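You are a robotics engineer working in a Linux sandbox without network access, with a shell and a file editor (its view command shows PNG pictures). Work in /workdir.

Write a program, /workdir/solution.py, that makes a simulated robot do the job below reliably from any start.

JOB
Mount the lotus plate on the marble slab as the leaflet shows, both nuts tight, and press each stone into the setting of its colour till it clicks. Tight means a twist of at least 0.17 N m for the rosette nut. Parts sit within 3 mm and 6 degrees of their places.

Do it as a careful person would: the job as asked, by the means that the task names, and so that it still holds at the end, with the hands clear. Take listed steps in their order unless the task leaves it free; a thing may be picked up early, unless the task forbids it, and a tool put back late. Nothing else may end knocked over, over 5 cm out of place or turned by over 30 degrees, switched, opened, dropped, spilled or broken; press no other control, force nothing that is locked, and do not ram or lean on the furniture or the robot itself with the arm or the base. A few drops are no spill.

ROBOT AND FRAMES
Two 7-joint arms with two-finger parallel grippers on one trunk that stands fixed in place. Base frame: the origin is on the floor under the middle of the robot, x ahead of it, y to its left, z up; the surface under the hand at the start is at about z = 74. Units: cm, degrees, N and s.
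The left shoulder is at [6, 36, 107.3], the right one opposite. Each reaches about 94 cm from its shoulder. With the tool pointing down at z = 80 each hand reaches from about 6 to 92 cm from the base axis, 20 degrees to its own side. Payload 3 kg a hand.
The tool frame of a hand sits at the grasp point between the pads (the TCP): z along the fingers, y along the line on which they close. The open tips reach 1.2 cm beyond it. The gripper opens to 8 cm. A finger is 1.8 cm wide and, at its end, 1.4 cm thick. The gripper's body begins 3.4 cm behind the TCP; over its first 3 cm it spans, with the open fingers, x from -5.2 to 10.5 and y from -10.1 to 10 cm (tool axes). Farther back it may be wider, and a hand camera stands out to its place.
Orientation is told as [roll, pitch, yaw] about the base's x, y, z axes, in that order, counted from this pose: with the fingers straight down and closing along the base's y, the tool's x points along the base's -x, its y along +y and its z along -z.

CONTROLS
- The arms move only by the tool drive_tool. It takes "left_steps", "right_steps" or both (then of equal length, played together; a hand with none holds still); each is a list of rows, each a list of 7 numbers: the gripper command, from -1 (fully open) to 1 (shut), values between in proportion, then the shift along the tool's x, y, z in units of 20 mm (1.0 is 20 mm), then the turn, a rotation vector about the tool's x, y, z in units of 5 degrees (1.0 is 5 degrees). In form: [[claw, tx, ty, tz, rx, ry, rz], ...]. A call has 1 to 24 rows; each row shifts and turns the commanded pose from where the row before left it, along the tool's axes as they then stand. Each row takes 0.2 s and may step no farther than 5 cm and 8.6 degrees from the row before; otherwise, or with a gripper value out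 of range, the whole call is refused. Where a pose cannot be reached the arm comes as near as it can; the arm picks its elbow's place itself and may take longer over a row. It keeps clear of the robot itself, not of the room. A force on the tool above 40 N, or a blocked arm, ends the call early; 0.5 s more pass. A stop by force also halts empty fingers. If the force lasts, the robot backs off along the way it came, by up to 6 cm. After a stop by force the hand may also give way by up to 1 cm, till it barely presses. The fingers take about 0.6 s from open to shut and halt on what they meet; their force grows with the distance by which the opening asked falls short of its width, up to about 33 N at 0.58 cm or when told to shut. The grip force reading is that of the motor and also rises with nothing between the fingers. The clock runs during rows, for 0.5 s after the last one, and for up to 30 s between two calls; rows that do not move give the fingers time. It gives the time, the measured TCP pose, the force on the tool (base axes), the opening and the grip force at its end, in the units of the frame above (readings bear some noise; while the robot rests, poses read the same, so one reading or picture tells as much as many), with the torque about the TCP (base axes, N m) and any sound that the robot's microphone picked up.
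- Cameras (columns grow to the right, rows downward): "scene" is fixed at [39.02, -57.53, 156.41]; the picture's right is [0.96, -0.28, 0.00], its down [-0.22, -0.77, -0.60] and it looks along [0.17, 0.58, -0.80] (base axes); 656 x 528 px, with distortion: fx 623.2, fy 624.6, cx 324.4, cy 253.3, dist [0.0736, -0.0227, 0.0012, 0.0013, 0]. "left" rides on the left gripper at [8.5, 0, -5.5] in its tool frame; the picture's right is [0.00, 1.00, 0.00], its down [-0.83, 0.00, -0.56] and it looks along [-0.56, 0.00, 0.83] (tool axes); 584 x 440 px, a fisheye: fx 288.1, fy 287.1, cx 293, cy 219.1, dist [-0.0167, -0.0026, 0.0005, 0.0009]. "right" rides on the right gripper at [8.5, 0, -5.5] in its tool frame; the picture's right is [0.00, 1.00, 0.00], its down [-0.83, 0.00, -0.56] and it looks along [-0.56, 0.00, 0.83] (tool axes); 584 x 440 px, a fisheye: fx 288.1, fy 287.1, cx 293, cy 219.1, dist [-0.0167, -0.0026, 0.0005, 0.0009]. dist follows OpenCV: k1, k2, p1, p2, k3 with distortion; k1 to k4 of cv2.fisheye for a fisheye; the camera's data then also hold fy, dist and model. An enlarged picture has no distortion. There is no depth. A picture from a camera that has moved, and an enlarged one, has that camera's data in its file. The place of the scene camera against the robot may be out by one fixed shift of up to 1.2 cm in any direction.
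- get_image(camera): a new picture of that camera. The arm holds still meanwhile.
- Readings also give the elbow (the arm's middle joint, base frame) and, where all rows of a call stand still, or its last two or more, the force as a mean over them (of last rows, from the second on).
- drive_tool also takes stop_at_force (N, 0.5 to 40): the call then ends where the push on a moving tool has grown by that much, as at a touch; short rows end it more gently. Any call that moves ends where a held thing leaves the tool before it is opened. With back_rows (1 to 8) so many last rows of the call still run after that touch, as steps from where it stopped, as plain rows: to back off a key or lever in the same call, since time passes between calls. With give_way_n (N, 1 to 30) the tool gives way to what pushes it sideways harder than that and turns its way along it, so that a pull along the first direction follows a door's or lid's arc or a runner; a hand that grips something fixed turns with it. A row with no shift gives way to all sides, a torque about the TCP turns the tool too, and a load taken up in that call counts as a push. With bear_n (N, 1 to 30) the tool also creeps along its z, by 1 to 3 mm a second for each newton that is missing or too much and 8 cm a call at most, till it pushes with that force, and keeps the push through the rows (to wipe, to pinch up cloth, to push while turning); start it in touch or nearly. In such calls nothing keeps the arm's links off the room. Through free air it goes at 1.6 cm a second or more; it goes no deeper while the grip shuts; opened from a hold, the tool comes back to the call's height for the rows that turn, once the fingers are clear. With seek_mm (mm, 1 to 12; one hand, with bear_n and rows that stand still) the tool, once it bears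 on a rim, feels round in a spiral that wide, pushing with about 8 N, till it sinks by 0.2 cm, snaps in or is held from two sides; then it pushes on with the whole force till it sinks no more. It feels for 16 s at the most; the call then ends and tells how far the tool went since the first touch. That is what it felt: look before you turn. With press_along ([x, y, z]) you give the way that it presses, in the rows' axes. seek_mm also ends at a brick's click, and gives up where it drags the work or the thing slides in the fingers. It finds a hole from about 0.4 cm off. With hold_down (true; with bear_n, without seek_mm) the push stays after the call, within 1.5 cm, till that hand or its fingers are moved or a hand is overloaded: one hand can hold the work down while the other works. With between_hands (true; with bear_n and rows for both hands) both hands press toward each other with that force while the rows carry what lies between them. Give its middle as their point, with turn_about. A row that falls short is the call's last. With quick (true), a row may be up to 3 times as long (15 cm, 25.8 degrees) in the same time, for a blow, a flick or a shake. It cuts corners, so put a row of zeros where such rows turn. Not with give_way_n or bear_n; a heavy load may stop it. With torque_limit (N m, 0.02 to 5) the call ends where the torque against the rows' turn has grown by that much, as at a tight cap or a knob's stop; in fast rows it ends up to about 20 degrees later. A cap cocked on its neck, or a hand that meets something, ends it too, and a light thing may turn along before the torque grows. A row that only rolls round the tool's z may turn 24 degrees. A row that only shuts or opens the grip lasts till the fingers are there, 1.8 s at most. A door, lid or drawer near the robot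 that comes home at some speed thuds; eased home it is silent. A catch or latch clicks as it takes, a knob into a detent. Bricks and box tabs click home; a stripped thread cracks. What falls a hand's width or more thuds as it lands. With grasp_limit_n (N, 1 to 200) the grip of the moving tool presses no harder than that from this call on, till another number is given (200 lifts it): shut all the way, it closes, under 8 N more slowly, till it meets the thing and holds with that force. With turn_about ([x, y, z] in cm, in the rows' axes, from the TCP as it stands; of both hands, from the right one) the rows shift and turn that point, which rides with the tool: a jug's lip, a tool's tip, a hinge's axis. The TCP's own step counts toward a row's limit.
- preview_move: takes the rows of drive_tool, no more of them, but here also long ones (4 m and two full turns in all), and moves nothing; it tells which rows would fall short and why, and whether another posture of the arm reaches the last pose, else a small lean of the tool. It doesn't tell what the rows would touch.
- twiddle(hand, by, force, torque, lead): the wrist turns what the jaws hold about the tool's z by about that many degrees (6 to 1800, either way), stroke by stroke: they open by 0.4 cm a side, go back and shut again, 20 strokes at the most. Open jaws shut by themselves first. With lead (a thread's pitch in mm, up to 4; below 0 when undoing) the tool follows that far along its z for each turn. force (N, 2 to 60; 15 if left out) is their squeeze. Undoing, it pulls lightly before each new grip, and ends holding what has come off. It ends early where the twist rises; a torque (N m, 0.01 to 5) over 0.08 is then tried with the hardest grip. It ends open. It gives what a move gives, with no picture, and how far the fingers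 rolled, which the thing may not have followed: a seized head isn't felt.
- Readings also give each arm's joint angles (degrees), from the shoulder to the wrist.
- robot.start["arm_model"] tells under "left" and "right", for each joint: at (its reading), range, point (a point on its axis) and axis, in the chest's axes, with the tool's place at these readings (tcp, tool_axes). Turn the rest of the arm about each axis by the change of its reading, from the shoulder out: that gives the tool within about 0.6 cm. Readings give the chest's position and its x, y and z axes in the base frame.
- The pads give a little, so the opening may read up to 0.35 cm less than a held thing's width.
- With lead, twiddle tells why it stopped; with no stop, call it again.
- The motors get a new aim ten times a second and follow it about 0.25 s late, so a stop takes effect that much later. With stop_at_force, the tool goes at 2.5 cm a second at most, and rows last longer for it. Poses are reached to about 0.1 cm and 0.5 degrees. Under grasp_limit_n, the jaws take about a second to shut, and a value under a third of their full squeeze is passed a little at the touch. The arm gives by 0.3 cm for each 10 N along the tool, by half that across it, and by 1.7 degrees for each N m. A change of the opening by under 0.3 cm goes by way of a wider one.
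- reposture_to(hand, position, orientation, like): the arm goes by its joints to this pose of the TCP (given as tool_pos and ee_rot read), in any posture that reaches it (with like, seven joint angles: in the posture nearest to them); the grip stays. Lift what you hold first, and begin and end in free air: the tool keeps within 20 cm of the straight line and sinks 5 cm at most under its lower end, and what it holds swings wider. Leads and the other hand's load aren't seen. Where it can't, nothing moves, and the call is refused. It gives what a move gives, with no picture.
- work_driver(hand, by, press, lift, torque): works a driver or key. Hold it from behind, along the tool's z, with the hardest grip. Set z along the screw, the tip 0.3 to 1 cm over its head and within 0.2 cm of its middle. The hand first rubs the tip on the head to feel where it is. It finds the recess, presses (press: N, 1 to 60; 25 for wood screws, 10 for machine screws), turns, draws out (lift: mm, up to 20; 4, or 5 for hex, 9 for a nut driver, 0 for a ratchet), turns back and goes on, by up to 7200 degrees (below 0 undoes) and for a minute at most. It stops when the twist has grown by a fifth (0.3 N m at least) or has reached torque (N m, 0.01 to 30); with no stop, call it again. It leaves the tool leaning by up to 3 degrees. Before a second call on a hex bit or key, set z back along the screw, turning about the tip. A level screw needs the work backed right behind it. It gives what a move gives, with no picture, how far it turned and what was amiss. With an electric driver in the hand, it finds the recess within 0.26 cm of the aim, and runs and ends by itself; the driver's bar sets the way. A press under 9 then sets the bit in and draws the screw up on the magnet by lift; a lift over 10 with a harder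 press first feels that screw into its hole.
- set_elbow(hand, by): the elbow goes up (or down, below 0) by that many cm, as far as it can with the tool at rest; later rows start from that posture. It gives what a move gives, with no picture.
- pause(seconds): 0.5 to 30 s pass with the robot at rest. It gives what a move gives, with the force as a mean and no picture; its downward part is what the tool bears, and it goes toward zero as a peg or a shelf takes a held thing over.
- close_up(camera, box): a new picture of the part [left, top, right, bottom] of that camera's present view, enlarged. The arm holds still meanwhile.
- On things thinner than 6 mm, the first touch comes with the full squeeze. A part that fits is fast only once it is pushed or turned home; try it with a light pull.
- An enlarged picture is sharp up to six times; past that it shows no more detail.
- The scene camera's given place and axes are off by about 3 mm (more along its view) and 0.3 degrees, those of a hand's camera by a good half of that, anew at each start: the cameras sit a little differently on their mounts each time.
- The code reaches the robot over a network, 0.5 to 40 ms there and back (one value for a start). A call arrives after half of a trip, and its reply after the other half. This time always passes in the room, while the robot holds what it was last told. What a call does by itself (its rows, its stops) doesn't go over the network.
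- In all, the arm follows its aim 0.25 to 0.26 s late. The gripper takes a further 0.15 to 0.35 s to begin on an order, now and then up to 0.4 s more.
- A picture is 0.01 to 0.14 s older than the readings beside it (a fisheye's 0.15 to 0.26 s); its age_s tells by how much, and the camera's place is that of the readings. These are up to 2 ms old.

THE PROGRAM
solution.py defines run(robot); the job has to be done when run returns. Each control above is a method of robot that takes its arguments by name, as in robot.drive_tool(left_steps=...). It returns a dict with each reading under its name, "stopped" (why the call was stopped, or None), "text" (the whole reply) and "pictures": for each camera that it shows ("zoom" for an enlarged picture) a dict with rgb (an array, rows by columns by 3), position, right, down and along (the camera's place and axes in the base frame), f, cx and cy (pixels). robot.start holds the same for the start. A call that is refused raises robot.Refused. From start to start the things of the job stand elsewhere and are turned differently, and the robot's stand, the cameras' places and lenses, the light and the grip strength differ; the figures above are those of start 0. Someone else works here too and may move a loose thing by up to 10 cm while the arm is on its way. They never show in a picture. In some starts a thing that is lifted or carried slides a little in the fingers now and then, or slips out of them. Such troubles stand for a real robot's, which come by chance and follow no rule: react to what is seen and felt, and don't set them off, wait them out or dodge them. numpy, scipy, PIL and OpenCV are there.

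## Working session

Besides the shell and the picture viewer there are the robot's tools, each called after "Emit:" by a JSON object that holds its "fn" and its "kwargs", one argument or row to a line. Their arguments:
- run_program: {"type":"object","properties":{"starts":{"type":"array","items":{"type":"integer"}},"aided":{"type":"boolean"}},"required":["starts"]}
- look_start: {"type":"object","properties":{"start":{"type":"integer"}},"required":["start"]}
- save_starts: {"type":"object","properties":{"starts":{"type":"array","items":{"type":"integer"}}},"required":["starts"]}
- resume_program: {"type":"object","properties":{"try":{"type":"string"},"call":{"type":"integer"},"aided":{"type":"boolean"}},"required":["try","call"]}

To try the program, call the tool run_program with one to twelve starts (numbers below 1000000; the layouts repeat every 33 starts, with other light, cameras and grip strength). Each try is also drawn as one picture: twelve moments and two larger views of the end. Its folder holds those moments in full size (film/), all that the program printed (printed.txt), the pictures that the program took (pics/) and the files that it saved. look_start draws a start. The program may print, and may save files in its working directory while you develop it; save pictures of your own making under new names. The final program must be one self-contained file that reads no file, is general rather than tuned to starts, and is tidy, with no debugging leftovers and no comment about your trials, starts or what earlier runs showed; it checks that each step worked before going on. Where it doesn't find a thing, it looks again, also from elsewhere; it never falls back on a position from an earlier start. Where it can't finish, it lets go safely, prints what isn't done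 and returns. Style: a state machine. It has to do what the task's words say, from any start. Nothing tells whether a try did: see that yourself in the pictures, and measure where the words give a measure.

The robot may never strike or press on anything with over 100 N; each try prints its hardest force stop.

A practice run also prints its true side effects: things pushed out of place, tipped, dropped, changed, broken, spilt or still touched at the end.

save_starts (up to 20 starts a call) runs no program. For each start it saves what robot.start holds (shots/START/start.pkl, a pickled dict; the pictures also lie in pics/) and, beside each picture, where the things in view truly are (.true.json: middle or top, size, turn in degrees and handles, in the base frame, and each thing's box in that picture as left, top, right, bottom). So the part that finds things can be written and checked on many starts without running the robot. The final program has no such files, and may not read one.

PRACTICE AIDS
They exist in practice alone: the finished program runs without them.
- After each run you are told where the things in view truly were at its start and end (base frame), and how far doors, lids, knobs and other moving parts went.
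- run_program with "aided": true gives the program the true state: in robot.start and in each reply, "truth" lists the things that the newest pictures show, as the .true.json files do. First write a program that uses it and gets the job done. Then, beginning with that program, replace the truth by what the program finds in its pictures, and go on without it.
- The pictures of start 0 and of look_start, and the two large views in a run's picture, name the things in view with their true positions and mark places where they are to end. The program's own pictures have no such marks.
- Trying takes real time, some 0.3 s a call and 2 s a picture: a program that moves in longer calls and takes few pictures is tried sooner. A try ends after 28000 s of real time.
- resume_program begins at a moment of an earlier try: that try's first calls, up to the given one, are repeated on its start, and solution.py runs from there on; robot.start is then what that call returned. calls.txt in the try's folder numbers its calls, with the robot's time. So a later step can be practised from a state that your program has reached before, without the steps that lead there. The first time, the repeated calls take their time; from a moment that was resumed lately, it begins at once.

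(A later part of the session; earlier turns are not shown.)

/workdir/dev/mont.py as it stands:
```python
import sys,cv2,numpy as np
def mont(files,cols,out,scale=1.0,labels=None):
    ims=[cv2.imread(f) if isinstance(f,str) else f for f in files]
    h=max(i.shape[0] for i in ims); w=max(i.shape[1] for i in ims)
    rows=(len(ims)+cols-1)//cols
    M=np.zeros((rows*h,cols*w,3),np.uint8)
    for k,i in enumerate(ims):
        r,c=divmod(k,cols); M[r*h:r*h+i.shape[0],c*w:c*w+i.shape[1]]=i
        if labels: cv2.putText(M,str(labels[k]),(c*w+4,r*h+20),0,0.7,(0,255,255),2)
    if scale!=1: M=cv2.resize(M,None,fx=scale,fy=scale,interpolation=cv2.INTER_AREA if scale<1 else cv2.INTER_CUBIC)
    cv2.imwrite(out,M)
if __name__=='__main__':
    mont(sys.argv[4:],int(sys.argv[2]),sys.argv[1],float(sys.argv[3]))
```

```bash
cd /workdir; cat > dev/base.py <<'E'
import numpy as np, cv2, pickle
from scipy.spatial.transform import Rotation as Rot
R0=np.diag([-1.,1.,-1.])
def rpy2R(e): return Rot.from_euler('xyz',e,degrees=True).as_matrix()@R0
def R2rpy(R): return Rot.from_matrix(R@R0.T).as_euler('xyz',degrees=True)
def Rz(a): return Rot.from_euler('z',a,degrees=True).as_matrix()
def Ry(a): return Rot.from_euler('y',a,degrees=True).as_matrix()
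def Rx(a): return Rot.from_euler('x',a,degrees=True).as_matrix()
def down(yaw=0,pitch=0,roll=0): return Rz(yaw)@Ry(pitch)@Rx(roll)@R0
class B:
    def __init__(s,robot):
        s.r=robot; s.last=robot.start; s.g={'left':-1,'right':-1}; s.n=0
    def pose(s,h): return np.array(s.last[h+'_tool_pos']),rpy2R(s.last[h+'_ee_rot'])
    def rows(s,h,p,R,step=4.0,turn=8.0,n=None,frm=None):
        p0,Ra=frm or s.pose(h); p=np.array(p,float)
        rv=Rot.from_matrix(Ra.T@R).as_rotvec()
        n=n or max(1,int(np.ceil(max(np.linalg.norm(p-p0)/step,np.degrees(np.linalg.norm(rv))/turn))))
        out=[]
        for i in range(n):
            Ri=Ra@Rot.from_rotvec(rv*i/n).as_matrix()
            out.append([s.g[h]]+list(Ri.T@(p-p0)/n/2)+list(np.degrees(rv)/n/5))
        return [[float(x) for x in r] for r in out]
    def drive(s,h,rows,**k):
        s.last=s.r.drive_tool(**{h+'_steps':rows},**k); return s.last
    def move(s,h,p,R,step=4.0,turn=8.0,**k):
        rows=s.rows(h,p,R,step,turn)
        for i in range(0,len(rows),24):
            o=s.drive(h,rows[i:i+24],**k)
            if o['stopped']: break
        q,Q=s.pose(h)
        print('move',h,np.round(p,2),'->',q,'err',np.round(q-p,2),np.round(np.degrees(Rot.from_matrix(Q@R.T).as_rotvec()),2),o['stopped'],'F',o[h+'_ft_force'],'gap',o[h+'_finger_gap'],'t',o['time'])
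        return o
    def gap(s,h,w,n=1,**k):
        s.g[h]=float(np.clip(1-w/4,-1,1)); o=s.drive(h,[[s.g[h],0,0,0,0,0,0]]*n,**k)
        print('gap',w,o[h+'_finger_gap'],o[h+'_grasp_force'],o['stopped'],o['time']); return o
    def save(s,name,pic,**k):
        pickle.dump(dict(pic,**k,state={a:b for a,b in s.last.items() if a not in('pictures','text')}),open(name+'.pkl','wb'))
    def img(s,c,name=None):
        o=s.r.get_image(camera=c); p=o['pictures'][c]
        if name: s.save(name,p)
        return p
    def zoom(s,c,box,name=None):
        o=s.r.close_up(camera=c,box=[int(b) for b in box]); p=o['pictures']['zoom']
        if name: s.save(name,p,box=box)
        return p
def project(pic,P):
    P=np.atleast_2d(np.array(P,float))-pic['position']
    C=np.stack([P@pic['right'],P@pic['down'],P@pic['along']],-1)
    m=pic.get('model'); f=pic['f']; fy=pic.get('fy',f)
    if m=='fisheye':
        r=np.hypot(C[:,0],C[:,1]); th=np.arctan2(r,C[:,2]); k=pic['dist']
        d=th*(1+k[0]*th**2+k[1]*th**4+k[2]*th**6+k[3]*th**8)/np.maximum(r,1e-9)
        x,y=C[:,0]*d,C[:,1]*d
    else:
        x,y=C[:,0]/C[:,2],C[:,1]/C[:,2]
        if m=='radial':
            k1,k2,p1,p2,k3=pic['dist']; r2=x*x+y*y; g=1+k1*r2+k2*r2**2+k3*r2**3
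            x,y=x*g+2*p1*x*y+p2*(r2+2*x*x),y*g+p1*(r2+2*y*y)+2*p2*x*y
    return np.stack([pic['cx']+f*x,pic['cy']+fy*y],-1)
def zoom_at(b,c,pic,P,half,name=None):
    u,v=project(pic,P)[0]
    return b.zoom(c,[u-half,v-half*0.75,u+half,v+half*0.75],name)
E
cat > dev/e1.py <<'E'
def run(robot):
    b=B(robot)
    o=b.move('left',[62,22.8,92],down())
    print(o.keys()); print(o['text']); print(o['pictures'].keys())
    p=b.img('left','a')
    z=zoom_at(b,'left',p,[70.5,22.8,76],150,'plate')
    print({k:(v if k!='rgb' else v.shape) for k,v in z.items()})
    zoom_at(b,'left',p,[70.5,22.8,76],60,'plate2')
    b.move('left',[62,30,100],down())
    b.move('right',[72,-3,100],down(0,-25))
    p=b.img('right','l')
    for k,(y,x,zz) in enumerate([(12,97,93),(2,97,93),(-8,97,93),(-16,97,93),(12,91,81),(2,91,81),(-8,91,81),(-16,91,81)]):
        try: zoom_at(b,'right',p,[x,y,zz],75)
        except robot.Refused as e: print(e)
    b.move('right',[50,-10,86],down())
    p=b.img('right','s')
    for P in [[46.7,-7.1,74.9],[47.9,-9.9,74.8],[46.5,-15.9,74.8],[45.3,-1.5,74.8],[58,1.8,78]]:
        z=zoom_at(b,'right',p,P,48)
        print({k:(v if k!='rgb' else v.shape) for k,v in z.items()})
E
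cat > mk.sh <<'E'
#!/bin/bash
cd /workdir; cat dev/base.py dev/$1.py > solution.py
E
chmod +x mk.sh; ./mk.sh e1
```

```text
(no output)
```

Emit:
{"fn": "run_program", "kwargs": {
  "starts": [0],
  "aided": true
}}

```text
start 0: the program ran to its end; ended at 9 s after 22 calls; force stops 0; side effects: none; picture: runs/003_start0/film.png
truly, at the start (base frame, cm): marble slab middle [67.5, -0.8, 77.0], turned -16.0 degrees; lotus plate middle [70.5, 22.8, 76.0], turned 0.0 degrees; rosette nut middle [44.7, 7.6, 74.9], turned 53.0 degrees; rosette nut middle [46.7, -7.1, 74.9], turned -29.0 degrees; white stone middle [49.7, -21.1, 74.8], turned -170.0 degrees; purple stone middle [70.7, -25.5, 76.0], turned 105.0 degrees; orange stone middle [85.9, -10.9, 74.8], turned 82.0 degrees; teal stone middle [45.3, -1.5, 74.8], turned 47.0 degrees; pink stone middle [46.6, -25.6, 74.8], turned 2.0 degrees; green stone middle [48.2, -29.5, 74.8], turned -45.0 degrees; black stone middle [77.1, -21.5, 76.0], turned -8.0 degrees; red stone middle [62.8, -25.8, 76.5], turned 0.0 degrees; blue stone middle [46.5, -15.9, 74.8], turned 90.0 degrees; yellow stone middle [47.9, -9.9, 74.8], turned 59.0 degrees; grey work board middle [67.0, 0.0, 74.6], turned -90.0 degrees; blue work t-shirt middle [64.9, 44.1, 79.0]
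truly, at the end (base frame, cm): marble slab middle [67.5, -0.8, 77.0], turned -16.0 degrees; lotus plate middle [70.5, 22.8, 76.0], turned 0.0 degrees; rosette nut middle [44.7, 7.6, 74.9], turned 53.0 degrees; rosette nut middle [46.7, -7.1, 74.9], turned -29.0 degrees; white stone middle [49.7, -21.1, 74.8], turned -170.0 degrees; purple stone middle [70.7, -25.5, 76.0], turned 105.0 degrees; orange stone middle [85.9, -10.9, 74.8], turned 82.0 degrees; teal stone middle [45.3, -1.5, 74.8], turned 47.0 degrees; pink stone middle [46.6, -25.6, 74.8], turned 2.0 degrees; green stone middle [48.2, -29.5, 74.8], turned -45.0 degrees; black stone middle [77.1, -21.5, 76.0], turned -8.0 degrees; red stone middle [62.8, -25.8, 76.5], turned 0.0 degrees; blue stone middle [46.5, -15.9, 74.8], turned 90.0 degrees; yellow stone middle [47.9, -9.9, 74.8], turned 59.0 degrees; grey work board middle [67.0, 0.0, 74.6], turned -90.0 degrees; blue work t-shirt middle [64.9, 44.1, 79.0]
, 13.8]
left_elbow: [22.45, 32.43, 135.51]
right_tool_pos: [47.71, -25.38, 105.94]
right_ee_rot: [0.0, 0.0, 0.1]
right_ft_force: [-0.4, -0.5, 0.6]
right_moment: [0.02, 0.01, 0.01]
right_finger_gap: 8.01
right_grasp_force: 0.1
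right_joint angles: [5.6, -19.6, 8.3, 141.2, 3.2, 58.3, 11.6]
right_elbow: [3.01, -35.11, 140.23]
left joints allow a turn about the tool's z of: [260.0, -110.0]
chest position: [-0.01, -0.01, 107.3]
chest axes: [[1.0, 0.0, 0.0001], [0.0, 1.0, 0.0002], [-0.0001, -0.0002, 1.0]]
dict_keys([])
{'position': array([53.57, 22.75, 97.4 ]), 'right': array([ 7.e-04,  1.e+00, -1.e-04]), 'down': array([ 8.269e-01, -6.000e-04,  5.622e-01]), 'along': array([ 5.622e-01, -5.000e-04, -8.269e-01]), 'f': 461.5, 'cx': 291.8, 'cy': 247.6, 'age_s': 0.224, 'rgb': (584, 584, 3)}
move left [ 62  30 100] -> [ 61.95  30.11 100.01] err [-0.05  0.11  0.01] [-0.1  0.   0. ] None F [-0.3, -0.2, -0.5] gap 7.96 t 2.6
move right [ 72  -3 100] -> [71.94 -3.21 99.98] err [-0.06 -0.21 -0.02] [-0.09 -0.1  -0.24] None F [0.3, -0.9, 0.1] gap 8.01 t 5.7
move right [ 50 -10  86] -> [ 50.04 -10.05  86.26] err [ 0.04 -0.05  0.26] [0.2 0.1 0.1] None F [0.3, -0.2, 1.4] gap 8.01 t 8.5
{'position': array([ 41.5 , -10.08,  91.81]), 'right': array([-0.0018,  1.    ,  0.0043]), 'down': array([ 0.8279, -0.0009,  0.5609]), 'along': array([ 0.5608,  0.0046, -0.8278]), 'f': 1573.4, 'cx': 5.6, 'cy': 797.6, 'age_s': 0.243, 'rgb': (584, 584, 3)}
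{'position': array([ 41.5 , -10.08,  91.81]), 'right': array([-0.0019,  1.    ,  0.0042]), 'down': array([ 8.279e-01, -8.000e-04,  5.608e-01]), 'along': array([ 0.5608,  0.0046, -0.8279]), 'f': 1653.0, 'cx': 285.4, 'cy': 702.4, 'age_s': 0.24, 'rgb': (584, 584, 3)}
{'position': array([ 41.5 , -10.08,  91.81]), 'right': array([-0.0019,  1.    ,  0.0042]), 'down': array([ 8.279e-01, -8.000e-04,  5.608e-01]), 'along': array([ 0.5608,  0.0046, -0.8279]), 'f': 1389.8, 'cx': 809.9, 'cy': 764.7, 'age_s': 0.226, 'rgb': (584, 584, 3)}
{'position': array([ 41.5 , -10.08,  91.81]), 'right': array([-0.0019,  1.    ,  0.0042]), 'down': array([ 8.279e-01, -8.000e-04,  5.608e-01]), 'along': array([ 0.5608,  0.0046, -0.8279]), 'f': 1160.7, 'cx': -355.5, 'cy': 784.3, 'age_s': 0.236, 'rgb': (584, 584, 3)}
{'position': array([ 41.49, -10.08,  91.81]), 'right': array([-0.0019,  1.    ,  0.0043]), 'down': array([ 8.279e-01, -8.000e-04,  5.609e-01]), 'along': array([ 0.5609,  0.0046, -0.8278]), 'f': 1159.6, 'cx': -409.4, 'cy': -62.9, 'age_s': 0.223, 'rgb': (584, 584, 3)}
```

```bash
cd /workdir; ls runs/003_start0 runs/003_start0/*/; cat runs/003_start0/printed.txt | head -50; cat runs/003_start0/calls.txt
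```

```text
runs/003_start0:
a.pkl
calls.txt
film
film.png
l.pkl
pics
plate.pkl
plate2.pkl
printed.txt
s.pkl
solution.py

runs/003_start0/film/:
00_0s.png
01_0s.png
02_0s.png
03_6s.png
04_6s.png
05_6s.png
06_6s.png
07_6s.png
08_6s.png
09_9s.png
10_9s.png
11_9s.png

runs/003_start0/pics/:
000_left.json
000_left.png
000_right.json
000_right.png
000_scene.json
000_scene.png
002_left.json
002_left.png
003_zoom.json
003_zoom.png
004_zoom.json
004_zoom.png
008_right.json
008_right.png
009_zoom.json
009_zoom.png
010_zoom.json
010_zoom.png
011_zoom.json
011_zoom.png
012_zoom.json
012_zoom.png
013_zoom.json
013_zoom.png
014_zoom.json
014_zoom.png
015_zoom.json
015_zoom.png
016_zoom.json
016_zoom.png
018_right.json
018_right.png
019_zoom.json
019_zoom.png
020_zoom.json
020_zoom.png
021_zoom.json
021_zoom.png
022_zoom.json
022_zoom.png
023_zoom.json
023_zoom.png
move left [62.  22.8 92. ] -> [62.06 22.72 91.97] err [ 0.06 -0.08 -0.03] [-0.1  0.   0. ] None F [-0.1, -0.1, -0.3] gap 7.96 t 1.4
dict_keys(['stopped', 'text', 'time', 'left_tool_pos', 'left_ee_rot', 'left_ft_force', 'left_moment', 'left_finger_gap', 'left_grasp_force', 'left_joint angles', 'left_elbow', 'right_tool_pos', 'right_ee_rot', 'right_ft_force', 'right_moment', 'right_finger_gap', 'right_grasp_force', 'right_joint angles', 'right_elbow', "left joints allow a turn about the tool's z of", 'chest position', 'chest axes', 'truth', 'pictures'])
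time: 1.4
left_tool_pos: [62.06, 22.72, 91.97]
left_ee_rot: [-0.1, 0.0, 0.0]
left_ft_force: [-0.1, -0.1, -0.3]
left_moment: [0.04, -0.03, -0.06]
left_finger_gap: 7.96
left_grasp_force: 0.0
left_joint angles: [11.1, 16.3, 2.2, 121.1, -0.8, 42.7, 13.8]
left_elbow: [22.45, 32.43, 135.51]
right_tool_pos: [47.71, -25.38, 105.94]
right_ee_rot: [0.0, 0.0, 0.1]
right_ft_force: [-0.4, -0.5, 0.6]
right_moment: [0.02, 0.01, 0.01]
right_finger_gap: 8.01
right_grasp_force: 0.1
right_joint angles: [5.6, -19.6, 8.3, 141.2, 3.2, 58.3, 11.6]
right_elbow: [3.01, -35.11, 140.23]
left joints allow a turn about the tool's z of: [260.0, -110.0]
chest position: [-0.01, -0.01, 107.3]
chest axes: [[1.0, 0.0, 0.0001], [0.0, 1.0, 0.0002], [-0.0001, -0.0002, 1.0]]
dict_keys([])
{'position': array([53.57, 22.75, 97.4 ]), 'right': array([ 7.e-04,  1.e+00, -1.e-04]), 'down': array([ 8.269e-01, -6.000e-04,  5.622e-01]), 'along': array([ 5.622e-01, -5.000e-04, -8.269e-01]), 'f': 461.5, 'cx': 291.8, 'cy': 247.6, 'age_s': 0.224, 'rgb': (584, 584, 3)}
move left [ 62  30 100] -> [ 61.95  30.11 100.01] err [-0.05  0.11  0.01] [-0.1  0.   0. ] None F [-0.3, -0.2, -0.5] gap 7.96 t 2.6
move right [ 72  -3 100] -> [71.94 -3.21 99.98] err [-0.06 -0.21 -0.02] [-0.09 -0.1  -0.24] None F [0.3, -0.9, 0.1] gap 8.01 t 5.7
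move right [ 50 -10  86] -> [ 50.04 -10.05  86.26] err [ 0.04 -0.05  0.26] [0.2 0.1 0.1] None F [0.3, -0.2, 1.4] gap 8.01 t 8.5
{'position': array([ 41.5 , -10.08,  91.81]), 'right': array([-0.0018,  1.    ,  0.0043]), 'down': array([ 0.8279, -0.0009,  0.5609]), 'along': array([ 0.5608,  0.0046, -0.8278]), 'f': 1573.4, 'cx': 5.6, 'cy': 797.6, 'age_s': 0.243, 'rgb': (584, 584, 3)}
{'position': array([ 41.5 , -10.08,  91.81]), 'right': array([-0.0019,  1.    ,  0.0042]), 'down': array([ 8.279e-01, -8.000e-04,  5.608e-01]), 'along': array([ 0.5608,  0.0046, -0.8279]), 'f': 1653.0, 'cx': 285.4, 'cy': 702.4, 'age_s': 0.24, 'rgb': (584, 584, 3)}
{'position': array([ 41.5 , -10.08,  91.81]), 'right': array([-0.0019,  1.    ,  0.0042]), 'down': array([ 8.279e-01, -8.000e-04,  5.608e-01]), 'along': array([ 0.5608,  0.0046, -0.8279]), 'f': 1389.8, 'cx': 809.9, 'cy': 764.7, 'age_s': 0.226, 'rgb': (584, 584, 3)}
{'position': array([ 41.5 , -10.08,  91.81]), 'right': array([-0.0019,  1.    ,  0.0042]), 'down': array([ 8.279e-01, -8.000e-04,  5.608e-01]), 'along': array([ 0.5608,  0.0046, -0.8279]), 'f': 1160.7, 'cx': -355.5, 'cy': 784.3, 'age_s': 0.236, 'rgb': (584, 584, 3)}
{'position': array([ 41.49, -10.08,  91.81]), 'right': array([-0.0019,  1.    ,  0.0043]), 'down': array([ 8.279e-01, -8.000e-04,  5.609e-01]), 'along': array([ 0.5609,  0.0046, -0.8278]), 'f': 1159.6, 'cx': -409.4, 'cy': -62.9, 'age_s': 0.223, 'rgb': (584, 584, 3)}
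1 1.4 s drive_tool
2 1.4 s get_image
3 1.4 s close_up
4 1.4 s close_up
5 2.6 s drive_tool
6 5.7 s drive_tool
7 5.7 s get_image
8 5.7 s close_up
9 5.7 s close_up
10 5.7 s close_up
11 5.8 s close_up
12 5.8 s close_up
13 5.8 s close_up
14 5.8 s close_up
15 5.8 s close_up
16 8.5 s drive_tool
17 8.5 s get_image
18 8.5 s close_up
19 8.6 s close_up
20 8.6 s close_up
21 8.6 s close_up
22 8.6 s close_up
```

```bash
cd /workdir; P=runs/003_start0/pics; python3 dev/mont.py view/a.png 3 1 $P/002_left.png $P/003_zoom.png $P/004_zoom.png $P/018_right.png $P/019_zoom.png $P/020_zoom.png $P/021_zoom.png $P/022_zoom.png $P/023_zoom.png;  python3 dev/mont.py view/b.png 3 1 $P/008_right.png $P/009_zoom.png $P/01[0-6]_zoom.png; cat $P/009_zoom.json
```

```text
{"position": [61.85, -3.18, 101.37], "right": [0.0042, 1.0, -0.0005], "down": [0.5093, -0.0016, 0.8606], "along": [0.8606, -0.0039, -0.5093], "f": 791.6, "cx": -114.1, "cy": 6.2, "age_s": 0.238}
```

View /workdir/view/a.png

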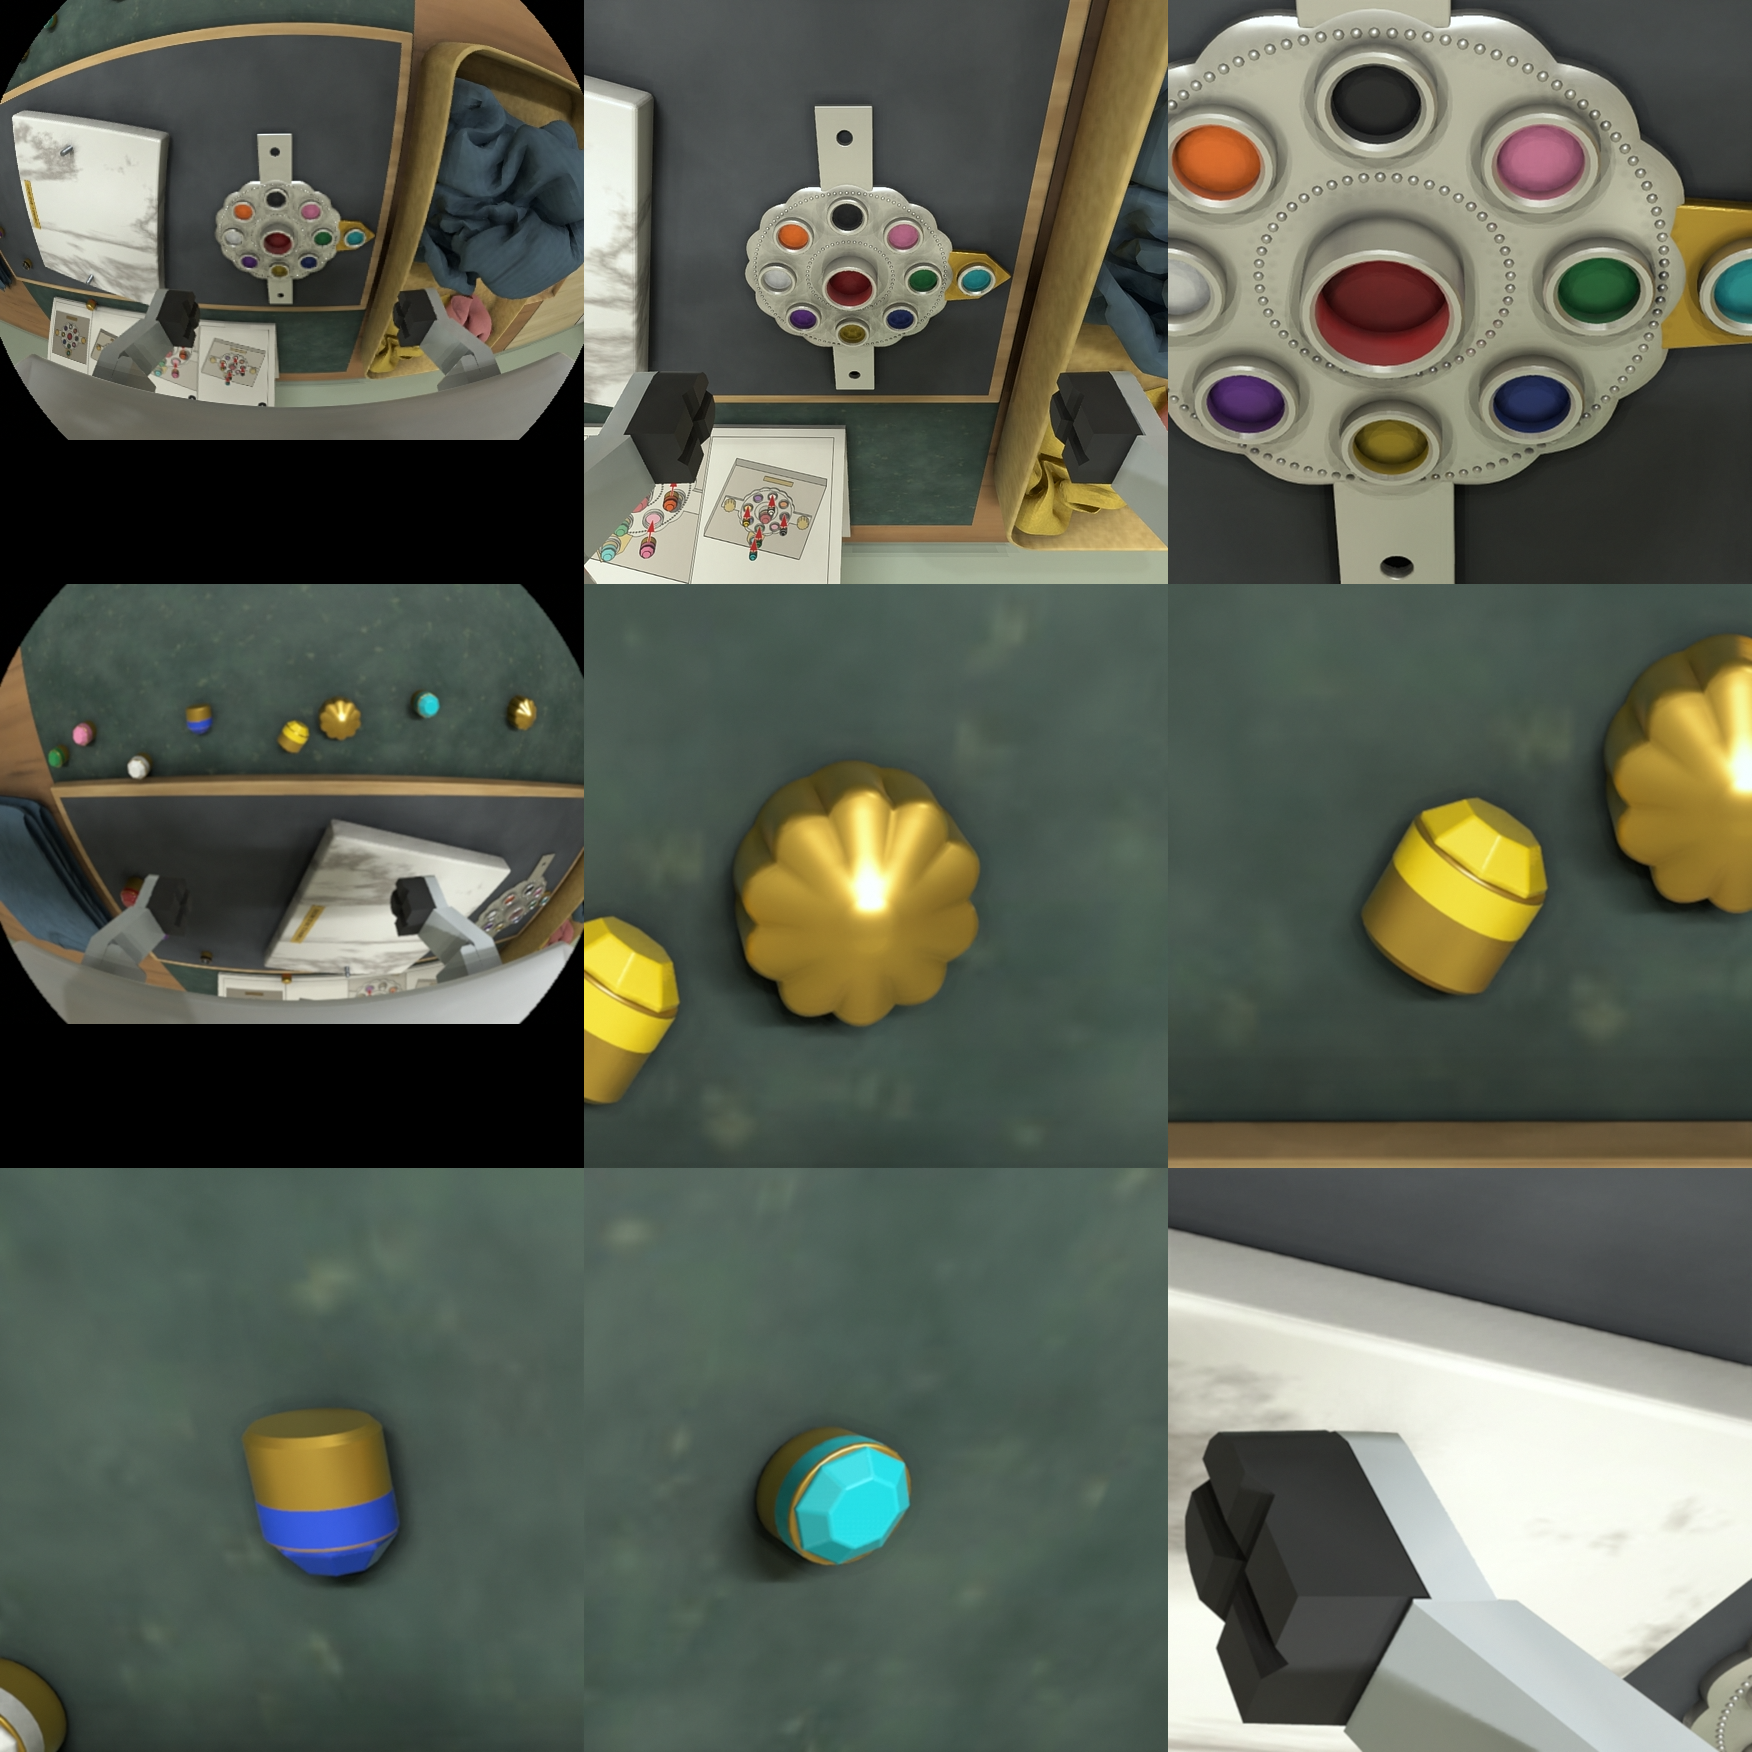

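View /workdir/view/b.png

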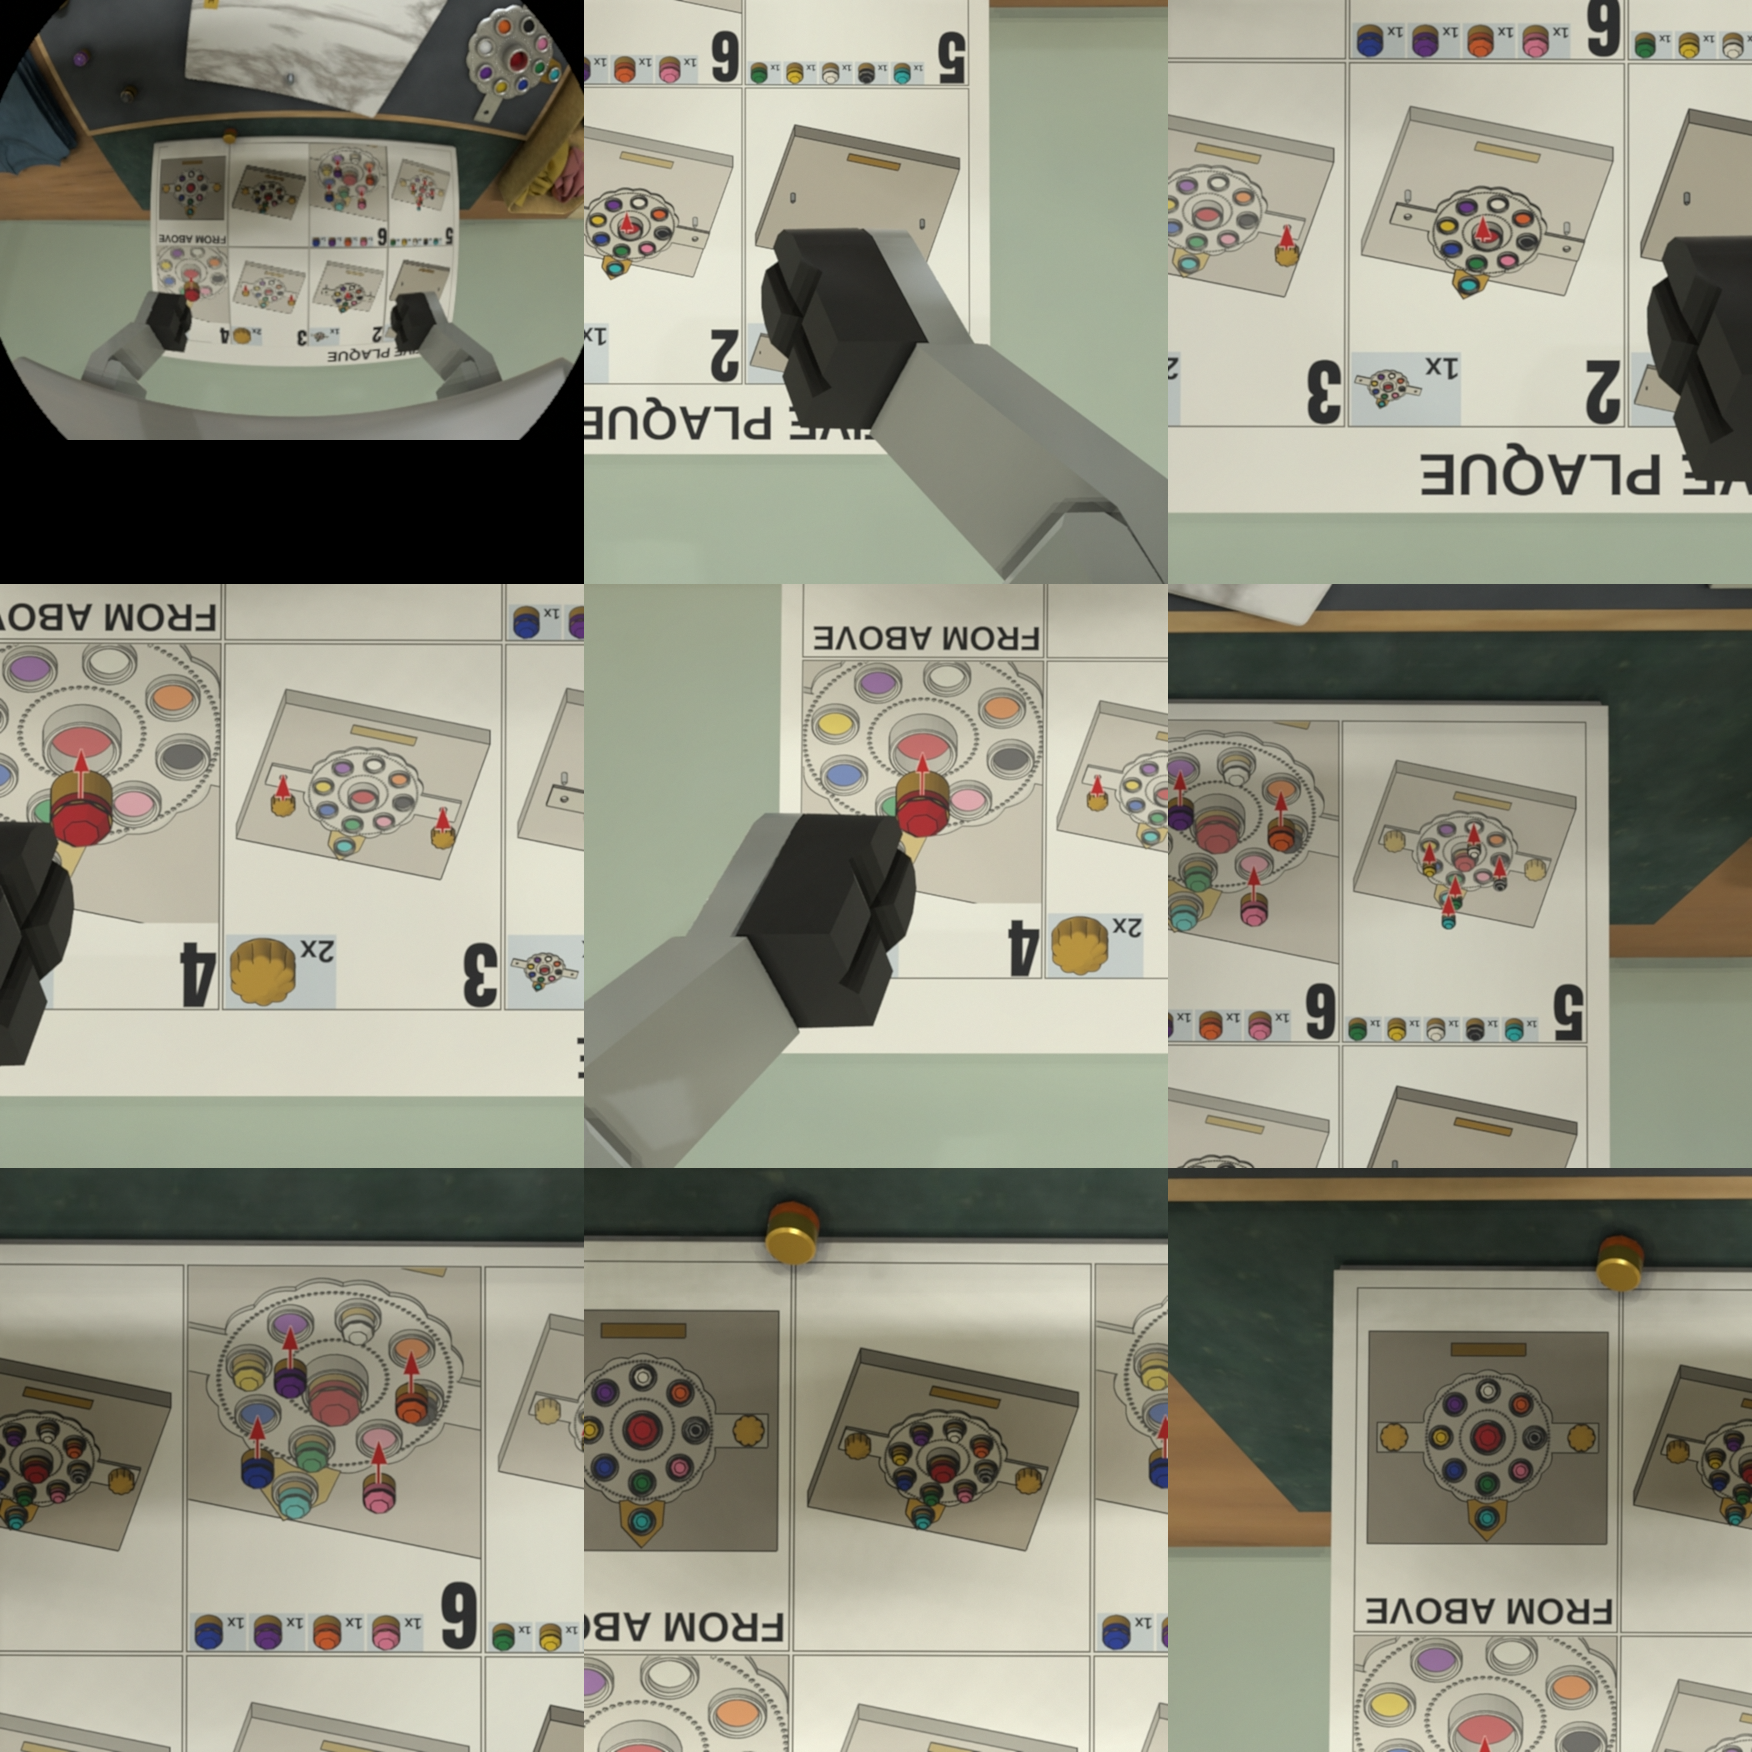

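```bash
cd /workdir; python3 - <<'E'
import sys; sys.path.insert(0,'dev')
from mont import mont
import cv2
mont([cv2.imread(f'shots/{s}/pics/000_left.png')[:320,40:540] for s in range(0,16)],4,'view/a.png',1,list(range(16)))
mont([cv2.imread(f'shots/{s}/pics/000_left.png')[:320,40:540] for s in range(16,33)],4,'view/b.png',1,list(range(16,33)))
E
```

```text
(no output)
```

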